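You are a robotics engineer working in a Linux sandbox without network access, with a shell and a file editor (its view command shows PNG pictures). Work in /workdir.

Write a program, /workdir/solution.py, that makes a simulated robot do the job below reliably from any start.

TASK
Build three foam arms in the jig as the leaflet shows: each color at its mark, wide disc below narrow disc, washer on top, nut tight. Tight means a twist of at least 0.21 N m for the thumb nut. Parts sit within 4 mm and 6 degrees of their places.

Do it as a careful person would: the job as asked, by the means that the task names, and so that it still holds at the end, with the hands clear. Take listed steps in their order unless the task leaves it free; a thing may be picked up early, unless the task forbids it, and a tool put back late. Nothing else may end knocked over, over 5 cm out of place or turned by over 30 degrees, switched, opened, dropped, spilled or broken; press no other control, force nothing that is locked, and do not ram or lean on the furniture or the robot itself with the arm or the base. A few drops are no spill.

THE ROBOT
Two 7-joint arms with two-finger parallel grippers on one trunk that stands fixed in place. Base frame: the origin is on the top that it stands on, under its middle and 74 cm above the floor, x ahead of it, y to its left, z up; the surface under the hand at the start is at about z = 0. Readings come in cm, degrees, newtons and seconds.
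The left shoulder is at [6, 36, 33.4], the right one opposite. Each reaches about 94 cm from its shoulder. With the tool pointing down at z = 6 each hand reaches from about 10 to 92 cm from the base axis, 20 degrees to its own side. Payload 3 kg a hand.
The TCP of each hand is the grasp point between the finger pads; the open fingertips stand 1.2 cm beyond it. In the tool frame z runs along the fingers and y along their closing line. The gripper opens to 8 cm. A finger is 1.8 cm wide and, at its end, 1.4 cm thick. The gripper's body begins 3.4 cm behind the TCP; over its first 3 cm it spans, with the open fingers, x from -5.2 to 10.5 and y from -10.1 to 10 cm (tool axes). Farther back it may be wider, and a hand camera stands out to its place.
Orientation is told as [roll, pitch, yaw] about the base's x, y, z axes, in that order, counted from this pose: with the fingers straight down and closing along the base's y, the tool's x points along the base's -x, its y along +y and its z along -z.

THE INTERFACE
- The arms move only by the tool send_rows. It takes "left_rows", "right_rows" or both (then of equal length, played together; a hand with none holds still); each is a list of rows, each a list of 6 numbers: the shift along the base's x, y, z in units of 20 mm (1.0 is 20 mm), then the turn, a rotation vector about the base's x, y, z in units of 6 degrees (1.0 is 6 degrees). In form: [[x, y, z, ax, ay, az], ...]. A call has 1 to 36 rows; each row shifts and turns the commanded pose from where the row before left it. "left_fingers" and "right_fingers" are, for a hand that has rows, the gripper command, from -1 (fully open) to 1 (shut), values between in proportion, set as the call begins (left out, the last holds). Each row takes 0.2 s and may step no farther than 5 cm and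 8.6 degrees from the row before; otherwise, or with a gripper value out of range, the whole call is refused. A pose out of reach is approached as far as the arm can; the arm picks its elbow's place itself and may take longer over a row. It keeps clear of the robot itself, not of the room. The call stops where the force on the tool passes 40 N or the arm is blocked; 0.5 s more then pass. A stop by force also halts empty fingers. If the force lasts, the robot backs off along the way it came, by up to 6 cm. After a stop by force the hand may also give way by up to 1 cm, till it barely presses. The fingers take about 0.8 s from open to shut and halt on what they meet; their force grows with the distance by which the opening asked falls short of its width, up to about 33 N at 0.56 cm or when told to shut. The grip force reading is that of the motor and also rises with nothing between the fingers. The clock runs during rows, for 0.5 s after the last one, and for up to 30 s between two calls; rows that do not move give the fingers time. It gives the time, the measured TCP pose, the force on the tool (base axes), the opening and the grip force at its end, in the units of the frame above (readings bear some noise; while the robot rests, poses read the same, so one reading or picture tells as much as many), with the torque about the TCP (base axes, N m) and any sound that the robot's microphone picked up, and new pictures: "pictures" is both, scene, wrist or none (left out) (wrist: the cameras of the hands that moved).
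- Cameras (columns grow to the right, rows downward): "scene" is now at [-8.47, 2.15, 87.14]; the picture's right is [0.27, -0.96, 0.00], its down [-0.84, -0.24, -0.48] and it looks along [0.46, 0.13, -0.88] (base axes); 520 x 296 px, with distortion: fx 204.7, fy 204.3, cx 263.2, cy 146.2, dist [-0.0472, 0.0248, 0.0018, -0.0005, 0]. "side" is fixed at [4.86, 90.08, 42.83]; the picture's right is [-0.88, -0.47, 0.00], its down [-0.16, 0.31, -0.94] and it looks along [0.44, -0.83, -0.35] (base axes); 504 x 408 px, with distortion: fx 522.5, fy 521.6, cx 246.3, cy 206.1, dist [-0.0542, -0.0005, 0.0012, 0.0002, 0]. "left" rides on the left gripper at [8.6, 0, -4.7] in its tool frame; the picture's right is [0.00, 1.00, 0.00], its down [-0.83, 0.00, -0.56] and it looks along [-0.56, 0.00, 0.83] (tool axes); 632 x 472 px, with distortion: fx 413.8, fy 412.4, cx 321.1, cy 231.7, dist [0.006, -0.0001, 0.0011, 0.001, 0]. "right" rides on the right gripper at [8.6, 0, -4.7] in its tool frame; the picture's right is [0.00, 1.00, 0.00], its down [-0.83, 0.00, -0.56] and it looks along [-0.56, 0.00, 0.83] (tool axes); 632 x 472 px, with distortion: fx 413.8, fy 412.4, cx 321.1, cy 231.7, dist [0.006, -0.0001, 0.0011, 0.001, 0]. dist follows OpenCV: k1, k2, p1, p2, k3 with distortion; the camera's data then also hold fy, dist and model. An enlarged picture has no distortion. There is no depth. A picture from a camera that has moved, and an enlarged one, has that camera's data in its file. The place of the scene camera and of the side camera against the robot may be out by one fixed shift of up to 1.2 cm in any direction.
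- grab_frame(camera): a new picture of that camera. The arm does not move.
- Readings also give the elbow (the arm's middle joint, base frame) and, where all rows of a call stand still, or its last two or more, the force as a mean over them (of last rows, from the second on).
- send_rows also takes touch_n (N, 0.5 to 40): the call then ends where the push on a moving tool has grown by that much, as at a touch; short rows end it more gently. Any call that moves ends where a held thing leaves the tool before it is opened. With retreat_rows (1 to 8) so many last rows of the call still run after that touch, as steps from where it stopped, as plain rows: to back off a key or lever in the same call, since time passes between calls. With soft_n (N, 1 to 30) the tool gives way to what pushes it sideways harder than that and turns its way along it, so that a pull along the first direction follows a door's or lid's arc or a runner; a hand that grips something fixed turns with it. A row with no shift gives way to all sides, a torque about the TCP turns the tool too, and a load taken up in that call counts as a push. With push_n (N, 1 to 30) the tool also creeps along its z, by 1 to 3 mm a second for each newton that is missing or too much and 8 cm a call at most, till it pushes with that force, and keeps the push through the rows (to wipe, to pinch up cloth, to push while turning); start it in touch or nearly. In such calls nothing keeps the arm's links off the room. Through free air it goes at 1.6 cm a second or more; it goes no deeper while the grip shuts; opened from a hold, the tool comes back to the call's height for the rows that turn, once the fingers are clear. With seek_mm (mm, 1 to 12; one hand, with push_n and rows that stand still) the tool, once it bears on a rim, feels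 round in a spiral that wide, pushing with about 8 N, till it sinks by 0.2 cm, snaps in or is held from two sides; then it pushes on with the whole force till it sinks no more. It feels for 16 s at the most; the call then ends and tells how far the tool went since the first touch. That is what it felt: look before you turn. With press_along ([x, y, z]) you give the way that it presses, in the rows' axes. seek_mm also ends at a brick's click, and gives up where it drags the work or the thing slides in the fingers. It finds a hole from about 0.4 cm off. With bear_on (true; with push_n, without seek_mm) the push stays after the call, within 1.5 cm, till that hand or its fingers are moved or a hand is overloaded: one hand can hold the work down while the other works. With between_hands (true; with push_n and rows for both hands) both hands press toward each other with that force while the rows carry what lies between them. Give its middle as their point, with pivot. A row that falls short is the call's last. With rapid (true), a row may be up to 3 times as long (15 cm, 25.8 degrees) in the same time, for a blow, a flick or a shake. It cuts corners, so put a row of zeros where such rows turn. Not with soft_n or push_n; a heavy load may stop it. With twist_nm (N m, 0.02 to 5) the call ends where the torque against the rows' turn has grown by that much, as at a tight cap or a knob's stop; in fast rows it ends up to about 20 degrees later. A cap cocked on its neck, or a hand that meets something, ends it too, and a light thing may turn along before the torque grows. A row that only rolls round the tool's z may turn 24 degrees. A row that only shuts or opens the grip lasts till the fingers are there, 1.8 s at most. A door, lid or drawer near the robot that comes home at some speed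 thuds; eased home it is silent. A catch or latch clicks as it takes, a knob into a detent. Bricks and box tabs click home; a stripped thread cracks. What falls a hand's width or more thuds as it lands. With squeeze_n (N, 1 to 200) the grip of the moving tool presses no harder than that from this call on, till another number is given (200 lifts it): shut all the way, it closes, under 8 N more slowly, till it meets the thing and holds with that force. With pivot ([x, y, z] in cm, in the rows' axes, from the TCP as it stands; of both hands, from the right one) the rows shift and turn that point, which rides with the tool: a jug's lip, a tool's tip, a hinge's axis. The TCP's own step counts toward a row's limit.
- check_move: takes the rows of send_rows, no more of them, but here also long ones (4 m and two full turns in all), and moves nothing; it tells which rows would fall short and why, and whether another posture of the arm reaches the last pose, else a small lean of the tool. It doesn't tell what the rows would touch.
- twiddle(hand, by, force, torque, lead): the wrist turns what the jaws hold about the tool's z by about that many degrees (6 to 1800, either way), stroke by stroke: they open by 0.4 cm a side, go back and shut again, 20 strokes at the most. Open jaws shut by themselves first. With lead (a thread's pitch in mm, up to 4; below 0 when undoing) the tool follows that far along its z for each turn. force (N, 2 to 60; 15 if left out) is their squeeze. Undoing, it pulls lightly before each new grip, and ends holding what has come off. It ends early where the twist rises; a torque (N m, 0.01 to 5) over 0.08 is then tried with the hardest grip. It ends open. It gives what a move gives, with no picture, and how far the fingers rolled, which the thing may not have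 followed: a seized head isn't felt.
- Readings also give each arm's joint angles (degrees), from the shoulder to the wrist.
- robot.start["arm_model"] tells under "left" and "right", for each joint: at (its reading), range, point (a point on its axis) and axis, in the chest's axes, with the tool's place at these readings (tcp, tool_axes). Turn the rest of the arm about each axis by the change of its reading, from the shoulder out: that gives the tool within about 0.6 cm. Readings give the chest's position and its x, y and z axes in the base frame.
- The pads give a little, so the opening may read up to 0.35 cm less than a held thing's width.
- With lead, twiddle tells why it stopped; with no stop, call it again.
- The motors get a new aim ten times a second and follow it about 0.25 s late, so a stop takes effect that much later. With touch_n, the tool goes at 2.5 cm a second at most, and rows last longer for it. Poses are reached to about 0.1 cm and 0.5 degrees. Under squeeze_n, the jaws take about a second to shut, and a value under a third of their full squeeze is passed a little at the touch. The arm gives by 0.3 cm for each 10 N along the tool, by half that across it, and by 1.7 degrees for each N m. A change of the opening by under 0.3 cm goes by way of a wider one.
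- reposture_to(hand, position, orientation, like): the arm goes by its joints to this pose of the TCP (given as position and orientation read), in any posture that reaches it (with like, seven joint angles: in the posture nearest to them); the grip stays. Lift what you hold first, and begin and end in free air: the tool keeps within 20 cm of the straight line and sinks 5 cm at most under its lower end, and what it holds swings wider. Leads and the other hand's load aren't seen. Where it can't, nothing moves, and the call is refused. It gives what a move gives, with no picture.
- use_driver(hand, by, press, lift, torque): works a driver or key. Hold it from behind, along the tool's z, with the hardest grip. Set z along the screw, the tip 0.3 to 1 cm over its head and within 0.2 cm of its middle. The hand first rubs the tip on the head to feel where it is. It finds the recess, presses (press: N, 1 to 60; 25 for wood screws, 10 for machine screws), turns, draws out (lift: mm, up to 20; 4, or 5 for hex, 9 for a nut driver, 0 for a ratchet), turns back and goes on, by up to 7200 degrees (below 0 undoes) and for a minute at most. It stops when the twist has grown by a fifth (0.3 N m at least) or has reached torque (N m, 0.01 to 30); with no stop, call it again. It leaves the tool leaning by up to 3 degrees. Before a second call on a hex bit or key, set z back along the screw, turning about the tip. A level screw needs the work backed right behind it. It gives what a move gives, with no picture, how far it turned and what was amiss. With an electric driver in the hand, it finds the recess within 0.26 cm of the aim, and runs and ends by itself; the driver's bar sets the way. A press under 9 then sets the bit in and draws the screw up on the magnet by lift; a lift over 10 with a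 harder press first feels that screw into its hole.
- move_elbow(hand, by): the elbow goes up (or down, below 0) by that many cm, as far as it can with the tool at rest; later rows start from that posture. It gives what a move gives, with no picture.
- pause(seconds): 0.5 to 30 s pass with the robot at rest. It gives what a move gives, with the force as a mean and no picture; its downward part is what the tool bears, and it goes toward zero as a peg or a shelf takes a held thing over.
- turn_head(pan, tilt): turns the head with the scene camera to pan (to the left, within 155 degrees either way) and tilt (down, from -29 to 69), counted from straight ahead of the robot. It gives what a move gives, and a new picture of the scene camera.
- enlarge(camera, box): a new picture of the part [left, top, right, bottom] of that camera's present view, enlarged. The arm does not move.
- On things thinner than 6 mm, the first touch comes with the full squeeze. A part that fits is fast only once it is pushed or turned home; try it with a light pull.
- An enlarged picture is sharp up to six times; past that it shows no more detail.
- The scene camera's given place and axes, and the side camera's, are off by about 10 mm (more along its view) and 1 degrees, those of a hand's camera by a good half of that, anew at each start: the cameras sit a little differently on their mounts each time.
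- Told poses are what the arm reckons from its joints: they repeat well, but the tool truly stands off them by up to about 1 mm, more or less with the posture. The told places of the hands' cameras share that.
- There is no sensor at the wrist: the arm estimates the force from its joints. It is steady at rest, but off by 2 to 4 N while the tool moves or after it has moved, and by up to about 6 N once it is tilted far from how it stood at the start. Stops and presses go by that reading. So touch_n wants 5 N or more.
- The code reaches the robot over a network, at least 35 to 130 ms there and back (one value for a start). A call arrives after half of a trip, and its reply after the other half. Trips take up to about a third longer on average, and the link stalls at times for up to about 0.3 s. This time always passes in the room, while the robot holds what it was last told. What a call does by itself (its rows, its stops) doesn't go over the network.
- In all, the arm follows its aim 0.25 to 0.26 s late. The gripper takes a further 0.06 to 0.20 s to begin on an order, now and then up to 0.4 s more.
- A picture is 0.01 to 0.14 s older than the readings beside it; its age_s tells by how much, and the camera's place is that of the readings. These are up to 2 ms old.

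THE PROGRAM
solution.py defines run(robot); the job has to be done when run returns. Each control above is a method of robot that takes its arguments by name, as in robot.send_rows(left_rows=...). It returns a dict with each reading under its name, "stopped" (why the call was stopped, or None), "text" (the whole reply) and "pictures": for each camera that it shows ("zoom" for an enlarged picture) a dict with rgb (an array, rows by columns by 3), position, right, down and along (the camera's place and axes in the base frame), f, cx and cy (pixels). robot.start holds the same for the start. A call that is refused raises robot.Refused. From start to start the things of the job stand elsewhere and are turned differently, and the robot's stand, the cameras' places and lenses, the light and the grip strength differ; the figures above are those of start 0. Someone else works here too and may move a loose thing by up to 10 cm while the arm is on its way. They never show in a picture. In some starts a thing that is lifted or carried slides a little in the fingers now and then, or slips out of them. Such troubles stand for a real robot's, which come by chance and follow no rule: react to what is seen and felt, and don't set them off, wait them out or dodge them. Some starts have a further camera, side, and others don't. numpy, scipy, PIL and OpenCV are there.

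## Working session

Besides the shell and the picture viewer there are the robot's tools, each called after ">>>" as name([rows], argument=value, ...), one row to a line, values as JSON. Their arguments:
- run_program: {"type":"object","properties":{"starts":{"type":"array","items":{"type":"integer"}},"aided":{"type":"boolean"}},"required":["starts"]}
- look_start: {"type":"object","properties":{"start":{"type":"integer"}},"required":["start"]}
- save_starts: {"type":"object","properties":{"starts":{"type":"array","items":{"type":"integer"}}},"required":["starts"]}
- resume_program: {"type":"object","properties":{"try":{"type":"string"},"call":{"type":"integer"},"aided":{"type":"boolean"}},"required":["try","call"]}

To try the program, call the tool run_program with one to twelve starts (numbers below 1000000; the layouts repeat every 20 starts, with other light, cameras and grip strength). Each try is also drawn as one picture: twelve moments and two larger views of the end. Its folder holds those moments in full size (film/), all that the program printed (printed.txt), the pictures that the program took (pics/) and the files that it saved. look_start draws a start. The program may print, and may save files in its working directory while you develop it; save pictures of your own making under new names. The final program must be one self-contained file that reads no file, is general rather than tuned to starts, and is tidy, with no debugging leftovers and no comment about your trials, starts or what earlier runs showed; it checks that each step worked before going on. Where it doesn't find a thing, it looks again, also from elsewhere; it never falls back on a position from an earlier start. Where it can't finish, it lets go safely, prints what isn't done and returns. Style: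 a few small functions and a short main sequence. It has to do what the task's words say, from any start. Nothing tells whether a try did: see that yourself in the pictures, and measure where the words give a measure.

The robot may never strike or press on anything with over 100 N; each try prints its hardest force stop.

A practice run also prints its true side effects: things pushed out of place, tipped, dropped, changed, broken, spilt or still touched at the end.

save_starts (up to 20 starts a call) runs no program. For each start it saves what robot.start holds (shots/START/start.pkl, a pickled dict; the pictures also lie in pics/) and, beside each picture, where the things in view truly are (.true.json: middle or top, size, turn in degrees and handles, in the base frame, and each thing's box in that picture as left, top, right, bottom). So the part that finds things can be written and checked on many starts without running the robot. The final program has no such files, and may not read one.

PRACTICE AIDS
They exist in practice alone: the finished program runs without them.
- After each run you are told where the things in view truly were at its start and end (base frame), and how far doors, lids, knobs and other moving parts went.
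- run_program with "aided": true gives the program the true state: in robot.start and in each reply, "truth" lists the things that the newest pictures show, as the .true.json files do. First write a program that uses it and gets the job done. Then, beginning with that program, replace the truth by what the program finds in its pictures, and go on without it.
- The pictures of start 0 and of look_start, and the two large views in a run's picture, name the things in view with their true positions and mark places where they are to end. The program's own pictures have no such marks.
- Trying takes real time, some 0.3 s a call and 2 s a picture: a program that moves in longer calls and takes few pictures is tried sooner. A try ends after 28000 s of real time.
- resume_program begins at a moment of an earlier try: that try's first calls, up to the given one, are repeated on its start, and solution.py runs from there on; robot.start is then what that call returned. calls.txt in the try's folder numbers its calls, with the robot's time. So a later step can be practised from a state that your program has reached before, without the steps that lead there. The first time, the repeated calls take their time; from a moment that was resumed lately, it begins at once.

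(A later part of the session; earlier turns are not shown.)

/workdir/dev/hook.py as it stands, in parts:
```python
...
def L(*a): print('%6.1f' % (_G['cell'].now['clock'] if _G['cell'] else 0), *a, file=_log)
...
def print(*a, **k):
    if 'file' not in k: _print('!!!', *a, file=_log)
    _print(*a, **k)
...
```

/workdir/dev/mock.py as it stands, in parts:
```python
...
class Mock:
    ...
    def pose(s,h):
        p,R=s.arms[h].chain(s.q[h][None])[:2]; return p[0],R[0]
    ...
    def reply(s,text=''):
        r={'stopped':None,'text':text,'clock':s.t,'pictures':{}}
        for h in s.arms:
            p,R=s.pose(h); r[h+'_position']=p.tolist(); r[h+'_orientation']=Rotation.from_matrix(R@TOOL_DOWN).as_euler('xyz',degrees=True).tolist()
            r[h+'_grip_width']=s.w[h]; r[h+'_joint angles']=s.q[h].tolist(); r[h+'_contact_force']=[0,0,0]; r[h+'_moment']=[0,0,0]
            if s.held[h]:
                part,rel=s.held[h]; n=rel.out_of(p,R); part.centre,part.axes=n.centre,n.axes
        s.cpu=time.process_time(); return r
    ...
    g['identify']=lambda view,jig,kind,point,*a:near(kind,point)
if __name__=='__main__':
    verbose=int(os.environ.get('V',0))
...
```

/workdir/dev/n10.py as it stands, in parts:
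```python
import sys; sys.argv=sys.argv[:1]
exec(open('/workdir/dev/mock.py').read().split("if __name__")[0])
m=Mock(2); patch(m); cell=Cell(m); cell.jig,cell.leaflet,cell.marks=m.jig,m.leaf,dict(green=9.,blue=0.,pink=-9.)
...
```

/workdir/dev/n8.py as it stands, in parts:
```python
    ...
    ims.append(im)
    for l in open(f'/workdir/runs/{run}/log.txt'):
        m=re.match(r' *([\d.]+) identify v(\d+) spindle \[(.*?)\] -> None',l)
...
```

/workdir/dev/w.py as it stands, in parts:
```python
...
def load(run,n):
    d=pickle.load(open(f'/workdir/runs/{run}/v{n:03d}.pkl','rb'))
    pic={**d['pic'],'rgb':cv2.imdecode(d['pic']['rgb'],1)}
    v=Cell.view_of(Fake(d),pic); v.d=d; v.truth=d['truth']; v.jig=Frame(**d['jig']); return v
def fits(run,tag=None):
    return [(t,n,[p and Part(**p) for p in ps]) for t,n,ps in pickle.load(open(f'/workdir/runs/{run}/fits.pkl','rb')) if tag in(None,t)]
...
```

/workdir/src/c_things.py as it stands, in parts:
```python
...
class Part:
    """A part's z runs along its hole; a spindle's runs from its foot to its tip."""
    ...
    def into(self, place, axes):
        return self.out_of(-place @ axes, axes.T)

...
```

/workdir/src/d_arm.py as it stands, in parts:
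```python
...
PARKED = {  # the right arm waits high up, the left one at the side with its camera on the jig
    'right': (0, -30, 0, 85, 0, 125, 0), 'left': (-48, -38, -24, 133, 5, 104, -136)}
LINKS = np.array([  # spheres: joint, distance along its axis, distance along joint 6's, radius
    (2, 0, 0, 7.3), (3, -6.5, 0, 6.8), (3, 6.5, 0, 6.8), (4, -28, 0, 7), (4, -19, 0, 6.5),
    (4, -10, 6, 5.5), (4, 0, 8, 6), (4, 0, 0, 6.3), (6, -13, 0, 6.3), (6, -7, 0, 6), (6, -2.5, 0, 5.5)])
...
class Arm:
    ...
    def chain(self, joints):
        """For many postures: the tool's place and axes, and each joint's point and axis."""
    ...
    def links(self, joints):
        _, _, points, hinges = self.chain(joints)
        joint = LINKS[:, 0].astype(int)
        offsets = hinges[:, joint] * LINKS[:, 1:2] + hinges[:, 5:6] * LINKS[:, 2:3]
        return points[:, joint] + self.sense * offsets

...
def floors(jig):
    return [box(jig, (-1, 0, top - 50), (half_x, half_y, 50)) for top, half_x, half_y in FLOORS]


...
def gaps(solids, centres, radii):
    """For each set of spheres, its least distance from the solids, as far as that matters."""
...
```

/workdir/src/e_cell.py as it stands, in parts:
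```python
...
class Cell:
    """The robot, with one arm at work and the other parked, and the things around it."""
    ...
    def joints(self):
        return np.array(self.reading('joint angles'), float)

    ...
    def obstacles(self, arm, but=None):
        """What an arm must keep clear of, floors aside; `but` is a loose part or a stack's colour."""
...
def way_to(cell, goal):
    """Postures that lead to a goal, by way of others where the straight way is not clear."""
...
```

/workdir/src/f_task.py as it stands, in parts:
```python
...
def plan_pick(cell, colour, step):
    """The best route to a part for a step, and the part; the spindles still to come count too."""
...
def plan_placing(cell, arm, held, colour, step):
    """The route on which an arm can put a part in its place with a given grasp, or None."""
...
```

>>> run_program(starts=[0,2,4,8,10,17,3,12,16,7], aided=true)

```text
start 0: the program ran to its end; ended at 186 s after 161 calls; force stops 0; side effects: none; picture: runs/017_start0/film.png
truly, at the start (base frame, cm): arm spindle middle [24.0, 35.0, 3.6], turned 89.0 degrees; wide green foam disc middle [27.2, -22.8, 2.5], turned 94.0 degrees; narrow green foam disc middle [44.0, -12.2, 2.5], turned 88.0 degrees; thick washer middle [55.0, 42.7, 0.4], turned -134.0 degrees; arm spindle middle [30.5, 35.0, 3.6], turned 89.0 degrees; wide blue foam disc middle [35.0, -9.5, 2.5], turned -90.0 degrees; narrow blue foam disc middle [49.1, -26.7, 1.9], turned -4.0 degrees; thick washer middle [46.9, 30.7, 1.6], turned 31.0 degrees; arm spindle middle [37.0, 35.0, 3.6], turned 89.0 degrees; wide pink foam disc middle [34.0, -23.4, 2.5], turned 92.0 degrees; narrow pink foam disc middle [28.7, -8.6, 2.5], turned -164.0 degrees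; thick washer middle [49.0, 25.7, 1.6], turned 178.0 degrees; thumb nut middle [26.2, 22.2, 1.9], turned -73.0 degrees; thumb nut middle [27.3, 4.2, 1.9], turned -32.0 degrees; thumb nut middle [22.4, -0.3, 1.9], turned -176.0 degrees; foam arm leaflet middle [63.0, 10.0, 13.3], turned -90.0 degrees
truly, at the end (base frame, cm): arm spindle middle [37.0, 35.0, 3.6], turned 90.0 degrees; wide green foam disc middle [27.2, -22.8, 2.5], turned 93.0 degrees; narrow green foam disc middle [44.0, -12.2, 2.5], turned 88.0 degrees; thick washer middle [55.0, 42.7, 0.4], turned -134.0 degrees; arm spindle middle [36.0, 10.0, 10.0], turned 90.0 degrees; wide blue foam disc middle [35.0, -9.5, 2.5], turned -90.0 degrees; narrow blue foam disc middle [49.1, -26.8, 1.9], turned -4.0 degrees; thick washer middle [46.9, 30.7, 1.6], turned 31.0 degrees; arm spindle middle [36.0, 19.0, 10.0], turned 90.0 degrees; wide pink foam disc middle [34.0, -23.4, 2.5], turned 92.0 degrees; narrow pink foam disc middle [28.7, -8.6, 2.5], turned -164.0 degrees; thick washer middle [49.0, 25.7, 1.6], turned 178.0 degrees; thumb nut middle [26.2, 22.2, 1.9], turned -73.0 degrees; thumb nut middle [27.3, 4.2, 1.9], turned -32.0 degrees; thumb nut middle [22.4, -0.3, 1.9], turned -176.0 degrees
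At 172 s: reposture_to was refused: it found no way there; nothing moved.
At 172 s: reposture_to was refused: it found no way there; nothing moved.
At 172 s: reposture_to was refused: it found no way there; nothing moved.
At 172 s: reposture_to was refused: it found no way there; nothing moved.
At 172 s: reposture_to was refused: it found no way there; nothing moved.
At 172 s: reposture_to was refused: it found no way there; nothing moved.
At 172 s: reposture_to was refused: it found no way there; nothing moved.
At 172 s: reposture_to was refused: it found no way there; nothing moved.
At 172 s: reposture_to was refused: it found no way there; nothing moved.
At 172 s: reposture_to was refused: it found no way there; nothing moved.
Not done: pink spindle, green wide disc, blue wide disc, pink wide disc, green narrow disc, blue narrow disc, pink narrow disc, green washer, blue washer, pink washer, green nut, blue nut, pink nut

start 2: the program ran to its end; ended at 158 s after 127 calls; force stops 0; side effects: none; picture: runs/017_start2/film.png
truly, at the start (base frame, cm): arm spindle middle [19.0, 25.0, 3.6], turned 89.0 degrees; wide green foam disc middle [23.0, -38.4, 1.3], turned 67.0 degrees; narrow green foam disc middle [43.4, -16.2, 2.5], turned 151.0 degrees; thick washer middle [41.9, 33.4, 1.6], turned -75.0 degrees; arm spindle middle [25.5, 25.0, 3.6], turned 89.0 degrees; wide blue foam disc middle [32.7, -21.8, 2.5], turned -172.0 degrees; narrow blue foam disc middle [42.5, -26.8, 2.5], turned -132.0 degrees; thick washer middle [38.0, 26.6, 1.6], turned 14.0 degrees; arm spindle middle [32.0, 25.0, 3.6], turned 89.0 degrees; wide pink foam disc middle [28.2, -30.9, 2.5], turned -4.0 degrees; narrow pink foam disc middle [23.0, -19.9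, 2.5], turned -14.0 degrees; thick washer middle [42.1, 10.0, 1.6], turned 4.0 degrees; thumb nut middle [19.0, 7.5, 1.9], turned -90.0 degrees; thumb nut middle [16.8, 2.0, 1.9], turned 54.0 degrees; thumb nut middle [19.8, -12.3, 1.9], turned 21.0 degrees; foam arm leaflet middle [58.2, 2.3, 13.3], turned -91.0 degrees
truly, at the end (base frame, cm): arm spindle middle [19.0, 25.0, 3.6], turned 89.0 degrees; wide green foam disc middle [23.0, -38.4, 1.3], turned 67.0 degrees; narrow green foam disc middle [43.4, -16.2, 2.5], turned 151.0 degrees; thick washer middle [41.9, 33.4, 1.6], turned -75.0 degrees; arm spindle middle [25.5, 25.0, 3.6], turned 89.0 degrees; wide blue foam disc middle [32.7, -21.8, 2.5], turned -172.0 degrees; narrow blue foam disc middle [42.5, -26.8, 2.5], turned -132.0 degrees; thick washer middle [38.0, 26.6, 1.6], turned 14.0 degrees; arm spindle middle [31.0, 9.0, 10.0], turned 89.0 degrees; wide pink foam disc middle [28.2, -30.9, 2.5], turned -4.0 degrees; narrow pink foam disc middle [23.0, -19.9, 2.5], turned -14.0 degrees; thick washer middle [42.1, 10.0, 1.6], turned 4.0 degrees; thumb nut middle [19.0, 7.5, 1.9], turned -90.0 degrees; thumb nut middle [16.8, 2.0, 1.9], turned 54.0 degrees; thumb nut middle [19.8, -12.3, 1.9], turned 21.0 degrees
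At 120 s: reposture_to was refused: it found no way there; nothing moved.
At 121 s: reposture_to was refused: it found no way there; nothing moved.
At 126 s: reposture_to was refused: it found no way there; nothing moved.
At 130 s: reposture_to was refused: it found no way there; nothing moved.
At 134 s: reposture_to was refused: it found no way there; nothing moved.
At 138 s: reposture_to was refused: it found no way there; nothing moved.
At 142 s: reposture_to was refused: it found no way there; nothing moved.
At 146 s: reposture_to was refused: it found no way there; nothing moved.
At 150 s: reposture_to was refused: it found no way there; nothing moved.
At 153 s: reposture_to was refused: it found no way there; nothing moved.
Not done: blue spindle, pink spindle, green wide disc, blue wide disc, pink wide disc, green narrow disc, blue narrow disc, pink narrow disc, green washer, blue washer, pink washer, green nut, blue nut, pink nut

start 4: the program ran to its end; ended at 123 s after 89 calls; force stops 0; side effects: none; picture: runs/017_start4/film.png
truly, at the start (base frame, cm): arm spindle middle [19.0, 25.0, 3.6], turned 89.0 degrees; wide green foam disc middle [23.3, -38.0, 1.3], turned -113.0 degrees; narrow green foam disc middle [39.4, -11.3, 2.5], turned -45.0 degrees; thick washer middle [44.8, 31.4, 1.6], turned 155.0 degrees; arm spindle middle [25.5, 25.0, 3.6], turned 89.0 degrees; wide blue foam disc middle [31.5, -17.8, 2.5], turned -99.0 degrees; narrow blue foam disc middle [43.2, -27.2, 2.5], turned -63.0 degrees; thick washer middle [43.3, 22.7, 1.6], turned 150.0 degrees; arm spindle middle [32.0, 25.0, 3.6], turned 89.0 degrees; wide pink foam disc middle [34.9, -29.0, 2.5], turned -110.0 degrees; narrow pink foam disc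 middle [23.0, -19.7, 2.5], turned 146.0 degrees; thick washer middle [44.6, 15.2, 1.6], turned -69.0 degrees; thumb nut middle [19.0, 7.5, 1.9], turned -90.0 degrees; thumb nut middle [19.0, 0.0, 1.9], turned -90.0 degrees; thumb nut middle [17.9, -5.1, 1.9], turned -100.0 degrees; foam arm leaflet middle [58.0, 0.0, 13.3], turned -90.0 degrees
truly, at the end (base frame, cm): arm spindle middle [19.0, 25.0, 3.6], turned 89.0 degrees; wide green foam disc middle [23.3, -38.0, 1.3], turned -113.0 degrees; narrow green foam disc middle [39.4, -11.3, 2.5], turned -45.0 degrees; thick washer middle [44.8, 31.4, 1.6], turned 155.0 degrees; arm spindle middle [25.5, 25.0, 3.6], turned 89.0 degrees; wide blue foam disc middle [31.5, -17.8, 2.5], turned -99.0 degrees; narrow blue foam disc middle [43.2, -27.2, 2.5], turned -63.0 degrees; thick washer middle [43.3, 22.7, 1.6], turned 150.0 degrees; arm spindle middle [32.0, 25.0, 3.6], turned 89.0 degrees; wide pink foam disc middle [34.9, -29.0, 2.5], turned -110.0 degrees; narrow pink foam disc middle [23.0, -19.7, 2.5], turned 146.0 degrees; thick washer middle [44.6, 15.2, 1.6], turned -69.0 degrees; thumb nut middle [19.0, 7.5, 1.9], turned -90.0 degrees; thumb nut middle [19.0, 0.0, 1.9], turned -90.0 degrees; thumb nut middle [17.9, -5.1, 1.9], turned -100.0 degrees
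At 60 s: reposture_to was refused: it found no way there; nothing moved.
At 75 s: reposture_to was refused: it found no way there; nothing moved.
At 80 s: reposture_to was refused: it found no way there; nothing moved.
At 86 s: reposture_to was refused: it found no way there; nothing moved.
At 91 s: reposture_to was refused: it found no way there; nothing moved.
At 96 s: reposture_to was refused: it found no way there; nothing moved.
At 101 s: reposture_to was refused: it found no way there; nothing moved.
At 106 s: reposture_to was refused: it found no way there; nothing moved.
At 111 s: reposture_to was refused: it found no way there; nothing moved.
At 116 s: reposture_to was refused: it found no way there; nothing moved.
Not done: green spindle, blue spindle, pink spindle, green wide disc, blue wide disc, pink wide disc, green narrow disc, blue narrow disc, pink narrow disc, green washer, blue washer, pink washer, green nut, blue nut, pink nut

start 8: the program ran to its end; ended at 189 s after 165 calls; force stops 0; side effects: none; picture: runs/017_start8/film.png
truly, at the start (base frame, cm): arm spindle middle [24.0, 30.0, 3.6], turned 89.0 degrees; wide green foam disc middle [26.8, -22.6, 2.5], turned -178.0 degrees; narrow green foam disc middle [45.0, -14.5, 2.5], turned -90.0 degrees; thick washer middle [55.1, 30.9, 0.4], turned -179.0 degrees; arm spindle middle [30.5, 30.0, 3.6], turned 89.0 degrees; wide blue foam disc middle [38.4, -17.4, 2.5], turned 86.0 degrees; narrow blue foam disc middle [51.6, -25.2, 2.5], turned 101.0 degrees; thick washer middle [49.8, 25.6, 1.6], turned -6.0 degrees; arm spindle middle [37.0, 30.0, 3.6], turned 89.0 degrees; wide pink foam disc middle [32.3, -32.6, 1.3], turned 141.0 degrees; narrow pink foam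 disc middle [26.3, -10.1, 2.5], turned -134.0 degrees; thick washer middle [43.9, 22.8, 1.6], turned 102.0 degrees; thumb nut middle [26.9, 10.3, 1.9], turned -13.0 degrees; thumb nut middle [22.1, 3.9, 1.9], turned 126.0 degrees; thumb nut middle [24.0, -2.5, 1.9], turned -90.0 degrees; foam arm leaflet middle [63.0, 5.0, 13.3], turned -90.0 degrees
truly, at the end (base frame, cm): arm spindle middle [36.0, -4.0, 10.0], turned 90.0 degrees; wide green foam disc middle [26.8, -22.6, 2.5], turned -178.0 degrees; narrow green foam disc middle [45.0, -14.5, 2.5], turned -90.0 degrees; thick washer middle [55.1, 30.9, 0.4], turned -179.0 degrees; arm spindle middle [36.0, 14.0, 10.0], turned 90.0 degrees; wide blue foam disc middle [38.4, -17.4, 2.5], turned 86.0 degrees; narrow blue foam disc middle [51.6, -25.2, 2.5], turned 101.0 degrees; thick washer middle [49.8, 25.6, 1.6], turned -6.0 degrees; arm spindle middle [36.0, 5.0, 10.0], turned 90.0 degrees; wide pink foam disc middle [32.3, -32.6, 1.3], turned 141.0 degrees; narrow pink foam disc middle [26.3, -10.1, 2.5], turned -134.0 degrees; thick washer middle [43.9, 22.8, 1.6], turned 102.0 degrees; thumb nut middle [26.9, 10.3, 1.9], turned -13.0 degrees; thumb nut middle [22.1, 3.9, 1.9], turned 126.0 degrees; thumb nut middle [24.0, -2.5, 1.9], turned -90.0 degrees; arm jig middle [35.0, 5.0, 2.8], turned -90.0 degrees
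Traceback (most recent call last):
  File "solution.py", line 1684, in run
    try: _run(_R(robot))
         ~~~~^^^^^^^^^^^
  File "solution.py", line 1595, in run
    insist(cell, put_on, colour, step)
    ~~~~~~^^^^^^^^^^^^^^^^^^^^^^^^^^^^
  File "solution.py", line 1568, in insist
    return action(cell, *arguments)
  File "solution.py", line 1691, in put_on
    if step != 'spindle': raise SystemError('spindles done')
                          ^^^^^^^^^^^^^^^^^^^^^^^^^^^^^^^^^^
SystemError: spindles done

start 10: the program ran to its end; ended at 102 s after 106 calls; force stops 0; side effects: arms pipe1 is still touched; picture: runs/017_start10/film.png
truly, at the start (base frame, cm): arm spindle middle [19.0, 25.0, 3.6], turned 89.0 degrees; wide green foam disc middle [22.5, -29.9, 2.5], turned 100.0 degrees; narrow green foam disc middle [40.7, -16.0, 2.5], turned -175.0 degrees; thick washer middle [38.3, 35.4, 1.4], turned 143.0 degrees; arm spindle middle [25.5, 25.0, 3.6], turned 89.0 degrees; wide blue foam disc middle [34.1, -20.0, 2.5], turned 4.0 degrees; narrow blue foam disc middle [46.2, -32.5, 2.5], turned -87.0 degrees; thick washer middle [38.8, 19.5, 1.6], turned 31.0 degrees; arm spindle middle [32.0, 25.0, 3.6], turned 89.0 degrees; wide pink foam disc middle [33.4, -33.8, 2.5], turned -72.0 degrees; narrow pink foam disc middle [20.7, -15.4, 2.5], turned -176.0 degrees; thick washer middle [38.1, 10.4, 1.6], turned -23.0 degrees; thumb nut middle [19.0, 7.5, 1.9], turned -90.0 degrees; thumb nut middle [21.5, 2.4, 1.9], turned -26.0 degrees; thumb nut middle [21.5, -8.4, 1.9], turned 147.0 degrees; foam arm leaflet middle [58.0, 0.0, 13.3], turned -90.0 degrees
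truly, at the end (base frame, cm): arm spindle middle [19.0, 25.0, 3.6], turned 89.0 degrees; wide green foam disc middle [22.5, -29.9, 2.5], turned 100.0 degrees; narrow green foam disc middle [40.7, -16.0, 2.5], turned -175.0 degrees; thick washer middle [38.3, 35.4, 1.4], turned 143.0 degrees; arm spindle middle [25.5, 25.0, 21.4], turned 0.0 degrees; wide blue foam disc middle [34.1, -20.0, 2.5], turned 4.0 degrees; narrow blue foam disc middle [46.2, -32.5, 2.5], turned -87.0 degrees; thick washer middle [38.8, 19.5, 1.6], turned 31.0 degrees; arm spindle middle [32.0, 25.0, 3.6], turned 89.0 degrees; wide pink foam disc middle [33.4, -33.8, 2.5], turned -72.0 degrees; narrow pink foam disc middle [20.7, -15.4, 2.5], turned -176.0 degrees; thick washer middle [38.1, 10.4, 1.6], turned -23.0 degrees; thumb nut middle [19.0, 7.5, 1.9], turned -90.0 degrees; thumb nut middle [21.5, 2.4, 1.9], turned -26.0 degrees; thumb nut middle [21.5, -8.4, 1.9], turned 147.0 degrees; arm jig middle [30.0, 0.0, 2.8], turned -90.0 degrees
At 91 s: reposture_to was refused: it found no way there; nothing moved.
At 92 s: reposture_to was refused: it found no way there; nothing moved.
At 93 s: reposture_to was refused: it found no way there; nothing moved.
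At 94 s: reposture_to was refused: it found no way there; nothing moved.
At 95 s: reposture_to was refused: it found no way there; nothing moved.
At 96 s: reposture_to was refused: it found no way there; nothing moved.
At 97 s: reposture_to was refused: it found no way there; nothing moved.
At 98 s: reposture_to was refused: it found no way there; nothing moved.
At 99 s: reposture_to was refused: it found no way there; nothing moved.
At 100 s: reposture_to was refused: it found no way there; nothing moved.
Not done: green spindle, blue spindle, pink spindle, green wide disc, blue wide disc, pink wide disc, green narrow disc, blue narrow disc, pink narrow disc, green washer, blue washer, pink washer, green nut, blue nut, pink nut
At 100 s: reposture_to was refused: it found no way there; nothing moved.
At 101 s: reposture_to was refused: it found no way there; nothing moved.
At 102 s: reposture_to was refused: it found no way there; nothing moved.

start 17: the program ran to its end; ended at 225 s after 185 calls; force stops 0; side effects: none; picture: runs/017_start17/film.png
truly, at the start (base frame, cm): arm spindle middle [24.0, 40.0, 3.6], turned 89.0 degrees; wide green foam disc middle [22.5, -21.2, 2.1], turned -165.0 degrees; narrow green foam disc middle [44.1, 1.1, 2.5], turned -156.0 degrees; thick washer middle [43.3, 44.0, 1.6], turned 20.0 degrees; arm spindle middle [30.5, 40.0, 3.6], turned 89.0 degrees; wide blue foam disc middle [35.0, -4.5, 2.5], turned -90.0 degrees; narrow blue foam disc middle [51.3, -13.3, 2.5], turned 19.0 degrees; thick washer middle [47.1, 36.7, 1.6], turned 26.0 degrees; arm spindle middle [37.0, 40.0, 3.6], turned 89.0 degrees; wide pink foam disc middle [33.6, -19.9, 2.5], turned -19.0 degrees; narrow pink foam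 disc middle [23.4, -7.3, 2.5], turned 110.0 degrees; thick washer middle [45.5, 31.8, 1.6], turned -90.0 degrees; thumb nut middle [22.1, 25.9, 1.9], turned 40.0 degrees; thumb nut middle [24.0, 15.0, 1.9], turned -90.0 degrees; thumb nut middle [24.0, 7.5, 1.9], turned -90.0 degrees; foam arm leaflet middle [63.0, 15.0, 13.3], turned -90.0 degrees
truly, at the end (base frame, cm): arm spindle middle [36.0, 6.0, 10.0], turned 90.0 degrees; wide green foam disc middle [22.5, -21.2, 2.1], turned -165.0 degrees; narrow green foam disc middle [44.1, 1.1, 2.5], turned -156.0 degrees; thick washer middle [43.3, 44.0, 1.6], turned 20.0 degrees; arm spindle middle [36.0, 15.0, 10.0], turned 89.0 degrees; wide blue foam disc middle [35.0, -4.5, 2.5], turned -90.0 degrees; narrow blue foam disc middle [51.3, -13.3, 2.5], turned 19.0 degrees; thick washer middle [47.1, 36.7, 1.6], turned 26.0 degrees; arm spindle middle [36.0, 24.0, 10.0], turned 90.0 degrees; wide pink foam disc middle [33.6, -19.9, 2.5], turned -19.0 degrees; narrow pink foam disc middle [23.4, -7.3, 2.5], turned 110.0 degrees; thick washer middle [45.5, 31.8, 1.6], turned -90.0 degrees; thumb nut middle [22.1, 25.9, 1.9], turned 40.0 degrees; thumb nut middle [24.0, 15.0, 1.9], turned -90.0 degrees; thumb nut middle [24.0, 7.5, 1.9], turned -90.0 degrees; arm jig middle [35.0, 15.0, 2.8], turned -90.0 degrees
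At 196 s: the hand fell short of its aim (stopped in row 2 (right hand): the arm was blocked (forearm on something outside); the commanded pose is now the measured one).
Traceback (most recent call last):
  File "solution.py", line 1684, in run
    try: _run(_R(robot))
         ~~~~^^^^^^^^^^^
  File "solution.py", line 1595, in run
    insist(cell, put_on, colour, step)
    ~~~~~~^^^^^^^^^^^^^^^^^^^^^^^^^^^^
  File "solution.py", line 1568, in insist
    return action(cell, *arguments)
  File "solution.py", line 1691, in put_on
    if step != 'spindle': raise SystemError('spindles done')
                          ^^^^^^^^^^^^^^^^^^^^^^^^^^^^^^^^^^
SystemError: spindles done

start 3: the program ran to its end; ended at 140 s after 118 calls; force stops 0; side effects: none; picture: runs/017_start3/film.png
truly, at the start (base frame, cm): arm spindle middle [24.0, 25.0, 3.6], turned 89.0 degrees; wide green foam disc middle [23.9, -32.0, 2.5], turned -112.0 degrees; narrow green foam disc middle [47.5, -22.2, 2.5], turned -136.0 degrees; thick washer middle [48.7, 24.7, 1.6], turned -127.0 degrees; arm spindle middle [30.5, 25.0, 3.6], turned 89.0 degrees; wide blue foam disc middle [31.9, -17.5, 2.5], turned -90.0 degrees; narrow blue foam disc middle [46.3, -37.0, 1.8], turned 152.0 degrees; thick washer middle [42.2, 23.0, 1.6], turned 123.0 degrees; arm spindle middle [37.0, 25.0, 3.6], turned 89.0 degrees; wide pink foam disc middle [34.8, -36.9, 1.9], turned -88.0 degrees; narrow pink foam disc middle [23.1, -19.8, 2.5], turned -76.0 degrees; thick washer middle [49.5, 14.9, 1.6], turned 17.0 degrees; thumb nut middle [23.5, 10.6, 1.9], turned 71.0 degrees; thumb nut middle [26.4, 5.3, 1.9], turned 97.0 degrees; thumb nut middle [27.3, -7.1, 1.9], turned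 134.0 degrees; foam arm leaflet middle [63.7, -2.0, 13.3], turned -90.0 degrees
truly, at the end (base frame, cm): arm spindle middle [24.0, 25.0, 3.6], turned 89.0 degrees; wide green foam disc middle [23.9, -32.0, 2.5], turned -112.0 degrees; narrow green foam disc middle [47.5, -22.2, 2.5], turned -136.0 degrees; thick washer middle [48.7, 24.7, 1.6], turned -127.0 degrees; arm spindle middle [30.5, 25.0, 3.6], turned 86.0 degrees; wide blue foam disc middle [31.9, -17.5, 2.5], turned -90.0 degrees; narrow blue foam disc middle [46.3, -37.0, 1.8], turned 152.0 degrees; thick washer middle [42.2, 23.0, 1.6], turned 123.0 degrees; arm spindle middle [36.0, 9.0, 10.0], turned 90.0 degrees; wide pink foam disc middle [34.8, -36.9, 1.9], turned -88.0 degrees; narrow pink foam disc middle [23.1, -19.8, 2.5], turned -76.0 degrees; thick washer middle [49.5, 14.9, 1.6], turned 17.0 degrees; thumb nut middle [23.5, 10.6, 1.9], turned 71.0 degrees; thumb nut middle [26.4, 5.3, 1.9], turned 97.0 degrees; thumb nut middle [27.3, -7.1, 1.9], turned 134.0 degrees
At 113 s: reposture_to was refused: it found no way there; nothing moved.
At 114 s: reposture_to was refused: it found no way there; nothing moved.
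At 116 s: reposture_to was refused: it found no way there; nothing moved.
At 119 s: reposture_to was refused: it found no way there; nothing moved.
At 122 s: reposture_to was refused: it found no way there; nothing moved.
At 125 s: reposture_to was refused: it found no way there; nothing moved.
At 128 s: reposture_to was refused: it found no way there; nothing moved.
At 130 s: reposture_to was refused: it found no way there; nothing moved.
At 133 s: reposture_to was refused: it found no way there; nothing moved.
At 136 s: reposture_to was refused: it found no way there; nothing moved.
Not done: blue spindle, pink spindle, green wide disc, blue wide disc, pink wide disc, green narrow disc, blue narrow disc, pink narrow disc, green washer, blue washer, pink washer, green nut, blue nut, pink nut

start 12: the program ran to its end; ended at 168 s after 166 calls; force stops 0; side effects: none; picture: runs/017_start12/film.png
truly, at the start (base frame, cm): arm spindle middle [24.0, 20.0, 3.6], turned 89.0 degrees; wide green foam disc middle [21.7, -36.7, 2.5], turned -62.0 degrees; narrow green foam disc middle [48.6, -22.2, 2.5], turned -164.0 degrees; thick washer middle [48.3, 29.5, 1.6], turned 100.0 degrees; arm spindle middle [30.5, 20.0, 3.6], turned 89.0 degrees; wide blue foam disc middle [37.3, -22.6, 2.5], turned 85.0 degrees; narrow blue foam disc middle [43.0, -33.9, 2.5], turned -172.0 degrees; thick washer middle [44.8, 19.8, 1.6], turned -136.0 degrees; arm spindle middle [37.0, 20.0, 3.6], turned 89.0 degrees; wide pink foam disc middle [33.1, -39.5, 2.5], turned 15.0 degrees; narrow pink foam disc middle [30.3, -27.5, 2.5], turned -42.0 degrees; thick washer middle [44.3, 7.0, 1.6], turned 14.0 degrees; thumb nut middle [25.1, 4.5, 1.9], turned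 -93.0 degrees; thumb nut middle [27.0, -5.8, 1.9], turned -38.0 degrees; thumb nut middle [24.0, -19.1, 1.9], turned -37.0 degrees; foam arm leaflet middle [63.0, -5.0, 13.3], turned -90.0 degrees
truly, at the end (base frame, cm): arm spindle middle [36.0, -14.0, 10.0], turned 90.0 degrees; wide green foam disc middle [21.7, -36.7, 2.5], turned -62.0 degrees; narrow green foam disc middle [48.6, -22.2, 2.5], turned -164.0 degrees; thick washer middle [48.3, 29.5, 1.6], turned 100.0 degrees; arm spindle middle [36.0, -5.0, 10.0], turned 90.0 degrees; wide blue foam disc middle [37.3, -22.6, 2.5], turned 85.0 degrees; narrow blue foam disc middle [43.0, -33.9, 2.5], turned -172.0 degrees; thick washer middle [44.8, 19.8, 1.6], turned -136.0 degrees; arm spindle middle [36.0, 4.0, 10.0], turned 90.0 degrees; wide pink foam disc middle [33.1, -39.5, 2.5], turned 15.0 degrees; narrow pink foam disc middle [30.3, -27.5, 2.5], turned -42.0 degrees; thick washer middle [44.3, 7.0, 1.6], turned 14.0 degrees; thumb nut middle [25.1, 4.5, 1.9], turned -93.0 degrees; thumb nut middle [27.0, -5.8, 1.9], turned -38.0 degrees; thumb nut middle [24.0, -19.1, 1.9], turned -37.0 degrees; arm jig middle [35.0, -5.0, 2.8], turned -90.0 degrees
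Traceback (most recent call last):
  File "solution.py", line 1684, in run
    try: _run(_R(robot))
         ~~~~^^^^^^^^^^^
  File "solution.py", line 1595, in run
    insist(cell, put_on, colour, step)
    ~~~~~~^^^^^^^^^^^^^^^^^^^^^^^^^^^^
  File "solution.py", line 1568, in insist
    return action(cell, *arguments)
  File "solution.py", line 1691, in put_on
    if step != 'spindle': raise SystemError('spindles done')
                          ^^^^^^^^^^^^^^^^^^^^^^^^^^^^^^^^^^
SystemError: spindles done

start 16: the program ran to its end; ended at 331 s after 267 calls; force stops 0; side effects: arms pipe0 is still touched; picture: runs/017_start16/film.png
truly, at the start (base frame, cm): arm spindle middle [24.0, 30.0, 3.6], turned 89.0 degrees; wide green foam disc middle [24.1, -32.6, 1.9], turned -127.0 degrees; narrow green foam disc middle [47.7, -18.0, 2.5], turned 162.0 degrees; thick washer middle [42.1, 37.4, 1.6], turned -31.0 degrees; arm spindle middle [30.5, 30.0, 3.6], turned 89.0 degrees; wide blue foam disc middle [37.7, -13.4, 2.5], turned 98.0 degrees; narrow blue foam disc middle [49.3, -27.0, 2.5], turned 175.0 degrees; thick washer middle [45.5, 28.4, 1.6], turned -90.0 degrees; arm spindle middle [37.0, 30.0, 3.6], turned 89.0 degrees; wide pink foam disc middle [35.8, -32.3, 1.8], turned 3.0 degrees; narrow pink foam disc middle [31.2, -13.5, 2.5], turned -112.0 degrees; thick washer middle [48.8, 15.6, 1.6], turned 106.0 degrees; thumb nut middle [26.4, 11.8, 1.9], turned -22.0 degrees; thumb nut middle [21.3, 4.6, 1.9], turned 19.0 degrees; thumb nut middle [22.1, -11.1, 1.9], turned -56.0 degrees; foam arm leaflet middle [63.6, 2.3, 13.3], turned -90.0 degrees
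truly, at the end (base frame, cm): arm spindle middle [25.9, 29.0, 23.5], turned -174.0 degrees; wide green foam disc middle [24.1, -32.6, 1.9], turned -127.0 degrees; narrow green foam disc middle [47.7, -18.0, 2.5], turned 162.0 degrees; thick washer middle [42.1, 37.4, 1.6], turned -31.0 degrees; arm spindle middle [36.9, 30.3, 3.6], turned 90.0 degrees; wide blue foam disc middle [37.7, -13.4, 2.5], turned 98.0 degrees; narrow blue foam disc middle [49.3, -27.0, 2.5], turned 175.0 degrees; thick washer middle [45.5, 28.4, 1.6], turned -90.0 degrees; arm spindle middle [36.0, 14.0, 10.0], turned 0.0 degrees; wide pink foam disc middle [35.8, -32.3, 1.8], turned 3.0 degrees; narrow pink foam disc middle [31.2, -13.5, 2.5], turned -112.0 degrees; thick washer middle [48.8, 15.6, 1.6], turned 106.0 degrees; thumb nut middle [26.4, 11.8, 1.9], turned -22.0 degrees; thumb nut middle [21.3, 4.6, 1.9], turned 19.0 degrees; thumb nut middle [22.1, -11.1, 1.9], turned -56.0 degrees; arm jig middle [35.0, 5.0, 2.8], turned -90.0 degrees
At 120 s: the spindle did not go home.
At 148 s: the spindle did not go home.
At 178 s: the spindle did not go home.
At 198 s: the spindle did not go home.
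At 222 s: the spindle did not go home.
At 277 s: the spindle lay badly in the fingers.
At 330 s: reposture_to was refused: it found no way there; nothing moved.
At 330 s: reposture_to was refused: it found no way there; nothing moved.
At 330 s: reposture_to was refused: it found no way there; nothing moved.
At 330 s: reposture_to was refused: it found no way there; nothing moved.
At 330 s: reposture_to was refused: it found no way there; nothing moved.
At 330 s: reposture_to was refused: it found no way there; nothing moved.
At 330 s: reposture_to was refused: it found no way there; nothing moved.
At 330 s: reposture_to was refused: it found no way there; nothing moved.
At 330 s: reposture_to was refused: it found no way there; nothing moved.
Not done: blue spindle, pink spindle, green wide disc, blue wide disc, pink wide disc, green narrow disc, blue narrow disc, pink narrow disc, green washer, blue washer, pink washer, green nut, blue nut, pink nut
At 330 s: reposture_to was refused: it found no way there; nothing moved.
At 330 s: reposture_to was refused: it found no way there; nothing moved.
At 330 s: reposture_to was refused: it found no way there; nothing moved.

start 7: the program ran to its end; ended at 174 s after 165 calls; force stops 0; side effects: none; picture: runs/017_start7/film.png
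truly, at the start (base frame, cm): arm spindle middle [24.0, 30.0, 3.6], turned 89.0 degrees; wide green foam disc middle [21.3, -21.9, 2.5], turned 47.0 degrees; narrow green foam disc middle [44.0, -15.8, 2.5], turned 87.0 degrees; thick washer middle [44.3, 38.8, 1.6], turned 83.0 degrees; arm spindle middle [30.5, 30.0, 3.6], turned 89.0 degrees; wide blue foam disc middle [35.0, -14.5, 2.5], turned -90.0 degrees; narrow blue foam disc middle [43.7, -28.9, 2.5], turned 33.0 degrees; thick washer middle [49.1, 29.0, 1.6], turned 3.0 degrees; arm spindle middle [37.0, 30.0, 3.6], turned 89.0 degrees; wide pink foam disc middle [33.7, -27.2, 2.5], turned -76.0 degrees; narrow pink foam disc middle [21.7, -8.1, 2.5], turned 20.0 degrees; thick washer middle [42.9, 24.2, 1.6], turned -172.0 degrees; thumb nut middle [27.8, 8.7, 1.9], turned -176.0 degrees; thumb nut middle [23.0, 7.1, 1.9], turned 14.0 degrees; thumb nut middle [25.2, 0.9, 1.9], turned -92.0 degrees; foam arm leaflet middle [63.6, 3.9, 13.3], turned -91.0 degrees
truly, at the end (base frame, cm): arm spindle middle [37.0, 30.1, 3.6], turned 90.0 degrees; wide green foam disc middle [21.3, -21.9, 2.5], turned 47.0 degrees; narrow green foam disc middle [44.0, -15.8, 2.5], turned 87.0 degrees; thick washer middle [44.3, 38.8, 1.6], turned 83.0 degrees; arm spindle middle [36.0, 5.0, 10.0], turned 90.0 degrees; wide blue foam disc middle [35.0, -14.5, 2.5], turned -90.0 degrees; narrow blue foam disc middle [43.7, -28.9, 2.5], turned 33.0 degrees; thick washer middle [49.1, 29.0, 1.6], turned 2.0 degrees; arm spindle middle [36.0, 14.0, 10.0], turned 89.0 degrees; wide pink foam disc middle [33.7, -27.2, 2.5], turned -76.0 degrees; narrow pink foam disc middle [21.7, -8.1, 2.5], turned 20.0 degrees; thick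 washer middle [42.9, 24.2, 1.6], turned -172.0 degrees; thumb nut middle [27.8, 8.7, 1.9], turned -176.0 degrees; thumb nut middle [23.0, 7.1, 1.9], turned 14.0 degrees; thumb nut middle [25.2, 0.9, 1.9], turned -92.0 degrees
At 161 s: reposture_to was refused: it found no way there; nothing moved.
At 161 s: reposture_to was refused: it found no way there; nothing moved.
At 161 s: reposture_to was refused: it found no way there; nothing moved.
At 161 s: reposture_to was refused: it found no way there; nothing moved.
At 161 s: reposture_to was refused: it found no way there; nothing moved.
At 161 s: reposture_to was refused: it found no way there; nothing moved.
At 161 s: reposture_to was refused: it found no way there; nothing moved.
At 161 s: reposture_to was refused: it found no way there; nothing moved.
At 161 s: reposture_to was refused: it found no way there; nothing moved.
At 161 s: reposture_to was refused: it found no way there; nothing moved.
Not done: pink spindle, green wide disc, blue wide disc, pink wide disc, green narrow disc, blue narrow disc, pink narrow disc, green washer, blue washer, pink washer, green nut, blue nut, pink nut
```

```bash
cd /workdir; for s in 0 7 4 10 3 2 16; do echo "-- $s"; grep -m1 -B4 refused runs/017_start$s/log.txt | grep -E "#|=====" | tail -2 | sed -e 's/ F \[.*//; s/  */ /g' | cut -c1-150; done; grep -B1 -A1 "196" runs/017_start17/log.txt | grep -m2 "#" | cut -c1-200
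```

```text
-- 0
 170.3 #142 send_r r 2 {} [26.61, 35.05, 11.24] q [ 44 56 34 77 1 54 -23]
 171.5 #143 send_r r 3 {} [26.62, 35.04, 24.08] q [ 43 46 36 75 3 65 -19]
-- 7
 159.8 #146 send_r r 2 {} [26.02, 29.73, 11.67] q [ 40 45 34 97 -4 42 -20]
 161.0 #147 send_r r 3 {} [26.03, 29.7, 24.04] q [ 37 34 39 95 0 54 -19]
-- 4
 60.1 ===== green spindle call 69
-- 10
 89.3 #80 send_r r 2 {} [25.47, 25.69, 6.13] q [ 45 42 27 110 -32 26 2]
 90.7 #81 send_r r 4 {} [25.56, 25.74, 21.87] q [ 36 25 39 111 -19 41 -6]
-- 3
 108.0 ===== blue spindle call 97
 112.7 #98 repost r 0 {} [23.79, 9.6, 31.13] q [ 32 -6 22 132 50 68 19]
-- 2
 114.6 ===== blue spindle call 106
 120.5 #107 repost r 0 {} [32.8, 16.08, 39.84] q [ 40 0 9 120 70 67 36]
-- 16
 328.6 #253 send_r r 2 {} [26.02, 29.52, 11.79] q [ 40 44 34 98 -4 42 -21]
 329.7 #254 send_r r 3 {} [26.07, 29.56, 23.98] q [ 37 34 38 96 0 54 -19]
 195.9    #165 send_r r 2 {} [35.43, 5.96, 13.04] q [-32  61  65 149 160  56 -51] F [3.5, 0.5, 0.8] Mz 0.27 w 2.07 the right forearm leant on something, up to 32 N stops so far: 2 stopped in row 2 (ri
 196.9    #166 send_r r 1 {} [35.29, 6.21, 14.01] q [-33  60  67 150 161  55 -51] F [3.0, 1.1, 1.5] Mz 0.12 w 2.07 the right forearm leant on something, up to 39 N stops so far: 3 stopped in row 1 (ri
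```

```bash
cd /workdir && cat > dev/st.py <<'EOF'
"""load a hook state into a Cell on the mock robot"""
import sys; _argv=sys.argv; sys.argv=sys.argv[:1]
exec(open('/workdir/dev/mock.py').read().split("if __name__")[0]); sys.argv=_argv
import re
def unplain(x):
    if isinstance(x,tuple) and len(x)==2 and x[0] in('Part','Frame','Arm','View'):
        o=object.__new__(globals()[x[0]]); o.__dict__.update(unplain(x[1])); return o
    if isinstance(x,dict): return {k:unplain(v) for k,v in x.items()}
    if isinstance(x,list): return [unplain(v) for v in x]
    return x
def cell_at(run,call,q=None,hand='right'):
    s=int(run.split('start')[1])%20; m=Mock(s); cell=Cell(m)
    f=max(f for f in glob.glob(f'runs/{run}/state*.pkl') if int(f[-8:-4])<=call)
    cell.__dict__.update(unplain(pickle.load(open(f,'rb')))); cell.arm=[a for a in cell.arms if a.name==hand][0]
    for a in cell.arms: a.parked=np.array(PARKED[a.name],float); m.q[a.name]=a.parked.copy()
    if q is None:
        for l in open(f'runs/{run}/log.txt'):
            k=re.search(r'#(\d+) \S+ (\w) .* q \[(.*?)\]',l)
            if k and int(k[1])<=call and k[2]==hand[0]: q=k[3].split()
    m.q[hand]=np.array(q,float); cell.now=m.reply(); return m,cell
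EOF
cat > dev/n11.py <<'EOF'
exec(open('/workdir/dev/st.py').read())
def show(cell,way):
    print('   from',cell.joints(),cell.pose()[0])
    for q in way: p,R=cell.arm.chain(q[None])[:2]; print('   to',q.round(),p[0],'elbow',cell.arm.chain(q[None])[2][0,3])
for run,call,col in (('017_start4',69,'green'),('017_start3',98,'blue'),('017_start2',107,'blue')):
    m,cell=cell_at(run,call); r,p=plan_pick(cell,col,'spindle'); print(run,r.arm.name,p.centre,r.cost); show(cell,way_to(cell,r.joints))
for run,call,col in (('017_start0',143,'pink'),('017_start7',147,'pink'),('017_start10',81,'green')):
    m,cell=cell_at(run,call); h=[ps[0] for t,n,ps in pickle.load(open(f'runs/{run}/fits.pkl','rb')) if t=='held'][-1]
    cell.held=Part(**h).into(*cell.pose()); cell.loose=[p for p in cell.loose if np.linalg.norm(p.centre[:2]-h['centre'][:2])>3]
    r=plan_placing(cell,cell.arm,cell.held,col,'spindle'); print(run,r.cost); show(cell,way_to(cell,r.joints))
m,cell=cell_at('017_start17',165); L=cell.arm.links(cell.joints()[None])
for nm,S in (('obst',cell.obstacles(cell.arm)),('floor',floors(cell.jig))): print(nm,np.array([gaps(S,L[:,i:i+1],LINKS[i:i+1,3])[0] for i in range(len(LINKS))]))
print(L[0])
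EOF
OMP_NUM_THREADS=1 python3 dev/n11.py; grep -h "repost" runs/017_start{8,12,17}/log.txt | awk '$1>55' | sed -e 's/ F \[.*//; s/  */ /g; s/repost r 0 {}//' | cut -c1-80 | paste - - | head -20
```

```text
 58.8 #54 repost l 0 {} [37.03, -22.0, 34.51] q [54 31 1 73 22 93 53]	 76.1 #71 repost l 0 {} [46.84, 40.95, 49.93] q [ 6 -15 -17 108 10 104 -42]
 79.1 #72 repost l 0 {} [15.99, 62.32, 44.82] q [ -45 -39 -26 133 4 104 -134]	 81.6 #73  [49.53, 0.27, 52.42] q [ 19 0 24 92 -9 85 -15]
 84.2 #74  [30.55, 29.55, 23.96] q [ 36 33 39 96 -22 50 -8]	 98.0 #84  [36.03, 13.62, 28.98] q [ 43 2 8 139 126 52 31]
 119.7 #105  [29.61, 20.18, 28.09] q [ 48 12 8 120 72 58 -4]	 121.8 #106  [38.45, 29.56, 23.98] q [ 61 37 -1 80 18 62 -36]
 136.9 #117  [36.06, 4.66, 29.02] q [ 40 -11 6 153 136 50 27]	 156.6 #134  [26.06, 29.61, 24.03] q [ 36 34 39 96 0 54 -19]
 171.1 #145  [35.88, -4.4, 29.0] q [ 27 -24 9 166 133 54 30]	 69.2 #70  [36.9, 19.67, 23.95] q [ 57 17 3 112 6 42 -34]
 83.0 #80  [35.92, 3.64, 29.04] q [ 33 -10 6 153 117 58 34]	 102.9 #100  [33.25, -7.35, 36.98] q [ 23 -24 0 146 57 80 25]
 104.9 #101  [30.5, 19.71, 24.02] q [ 59 13 7 119 3 41 -27]	 115.8 #111  [30.95, 3.37, 29.53] q [ 41 -11 4 141 50 59 12]
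 117.9 #112  [36.0, -5.49, 29.02] q [ 20 -19 6 162 104 67 37]	 119.4 #115  [36.18, -5.88, 28.94] q [ 19 -18 5 162 104 68 37]
 137.5 #132  [27.49, 1.89, 30.18] q [ 26 -14 20 140 46 69 19]	 139.5 #133  [24.37, 19.57, 23.94] q [ 28 12 43 124 -4 39 -17]
 150.3 #143  [29.61, -7.59, 30.63] q [ 15 -20 16 144 41 82 10]	 152.4 #144  [35.96, -14.46, 19.97] q [ 4 -5 3 166 96 76 19]
 153.9 #147  [36.11, -14.61, 20.02] q [ 4 -4 2 165 96 77 20]	 61.3 #56 repost l 0 {} [36.94, -12.01, 34.55] q [50 14 0 97 21 88 45]
 77.8 #72 repost l 0 {} [50.11, 39.08, 47.53] q [ 8 -10 -18 106 13 101 -43]	 80.8 #73 repost l 0 {} [15.89, 62.31, 44.82] q [ -45 -39 -26 133 4 104 -134]
 83.1 #74  [55.12, -1.03, 59.97] q [ 26 15 17 60 -15 104 -8]	 86.0 #75  [37.07, 39.52, 24.09] q [ 50 59 35 49 -28 69 -14]
 99.9 #85  [23.58, 32.1, 41.93] q [48 21 20 90 52 68 13]	 102.8 #86  [36.06, 23.69, 29.05] q [ 54 14 5 122 131 43 31]
 123.1 #106  [21.75, 25.56, 42.76] q [ 34 13 31 101 54 74 18]	 125.9 #107  [31.17, 39.59, 24.03] q [ 47 56 42 58 -27 67 -9]
 137.7 #117  [27.12, 28.32, 41.1] q [46 19 15 92 53 73 15]	 140.6 #118  [36.03, 14.66, 28.97] q [ 40 2 13 138 136 45 27]
 142.4 #121  [36.05, 14.42, 28.95] q [ 40 2 13 138 136 46 28]	 144.2 #124  [36.09, 14.26, 28.98] q [ 40 2 13 138 136 46 28]
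 169.2 #142  [27.76, 25.16, 41.28] q [36 18 22 97 59 79 17]	 171.6 #143  [26.13, 39.5, 24.0] q [ 47 55 40 62 -9 67 -13]
 184.9 #154  [31.27, 30.57, 53.78] q [43 10 18 96 78 54 40]	 187.6 #155  [35.83, 5.76, 28.96] q [ 42 -11 8 152 153 43 18]Traceback (most recent call last):
  File "/workdir/dev/n11.py", line 6, in <module>
    m,cell=cell_at(run,call); r,p=plan_pick(cell,col,'spindle'); print(run,r.arm.name,p.centre,r.cost); show(cell,way_to(cell,r.joints))
           ~~~~~~~^^^^^^^^^^
  File "<string>", line 14, in cell_at
  File "<string>", line 8, in unplain
  File "<string>", line 7, in unplain
  File "<string>", line 8, in unplain
  File "<string>", line 6, in unplain
ValueError: The truth value of an array with more than one element is ambiguous. Use a.any() or a.all()
```

```bash
cd /workdir && sed -i "s/len(x)==2 and x\[0\] in/len(x)==2 and isinstance(x[0],str) and x[0] in/" dev/st.py && OMP_NUM_THREADS=1 python3 dev/n11.py
```

```text
017_start4 right [25.4 25.   3.6] 6.998431643711928
   from [ 13. -32.   0. 145.   7.  94.  12.] [ 32.1 -27.3  34.9]
   to [ 32.  22.  42. 113. -17.  43.  -7.] [25.4 24.7 24. ] elbow [ 18.  -22.   60.3]
017_start3 right [24.1 25.   3.6] 6.157200503325769
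   from [ 32.  -6.  22. 132.  50.  68.  19.] [24.3  9.7 31.3]
   to [ 33.  21.  42. 114. -17.  42.  -7.] [24.1 24.6 24. ] elbow [ 17.3 -22.1  60.7]
017_start2 right [19.  25.1  3.6] 12.660796389476975
   from [ 40.   0.   9. 120.  70.  67.  36.] [32.3 16.6 40.2]
   to [ 35.  21.  40. 113.   6.  45. -20.] [20.7 24.6 24. ] elbow [ 16.9 -21.8  60.7]
017_start0 4.891029981934388
   from [ 43.  46.  36.  75.   3.  65. -19.] [26.7 35.  24.2]
   to [ 39. -19.   8. 160. 155.  43.  18.] [35.7  0.4 29. ] elbow [  3.3 -36.6  66. ]
017_start7 2.1735096831851757
   from [ 37.  34.  39.  95.   0.  54. -19.] [25.3 30.1 24.3]
   to [ 28. -23.   8. 165. 132.  52.  29.] [36.7 -4.5 29. ] elbow [  1.1 -37.3  65.7]
017_start10 3.740895581965068
   from [ 36.  25.  39. 111. -19.  41.  -6.] [25.  26.  22.2]
   to [ 45.  -9.   6. 151. 127.  52.  30.] [31.5  8.4 29. ] elbow [  7.6 -33.2  65.9]
obst [-6.9 -4.8  2.9  9.   9.   9.   6.   9.   7.4  6.2  6.3]
floor [9.  9.  9.  9.  9.  9.  8.5 9.  9.  8.6 8.3]
[[ 29.5 -50.6  48.7]
 [ 35.8 -49.   40.5]
 [ 33.9 -41.4  50.8]
 [ 39.5 -34.8  38.8]
 [ 36.8 -28.2  33.3]
 [ 36.9 -24.2  23.3]
 [ 34.8 -17.7  15.7]
 [ 31.1 -14.2  21.8]
 [ 23.6 -13.2  16.8]
 [ 26.8  -8.2  15.8]
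 [ 29.2  -4.5  15. ]]
```

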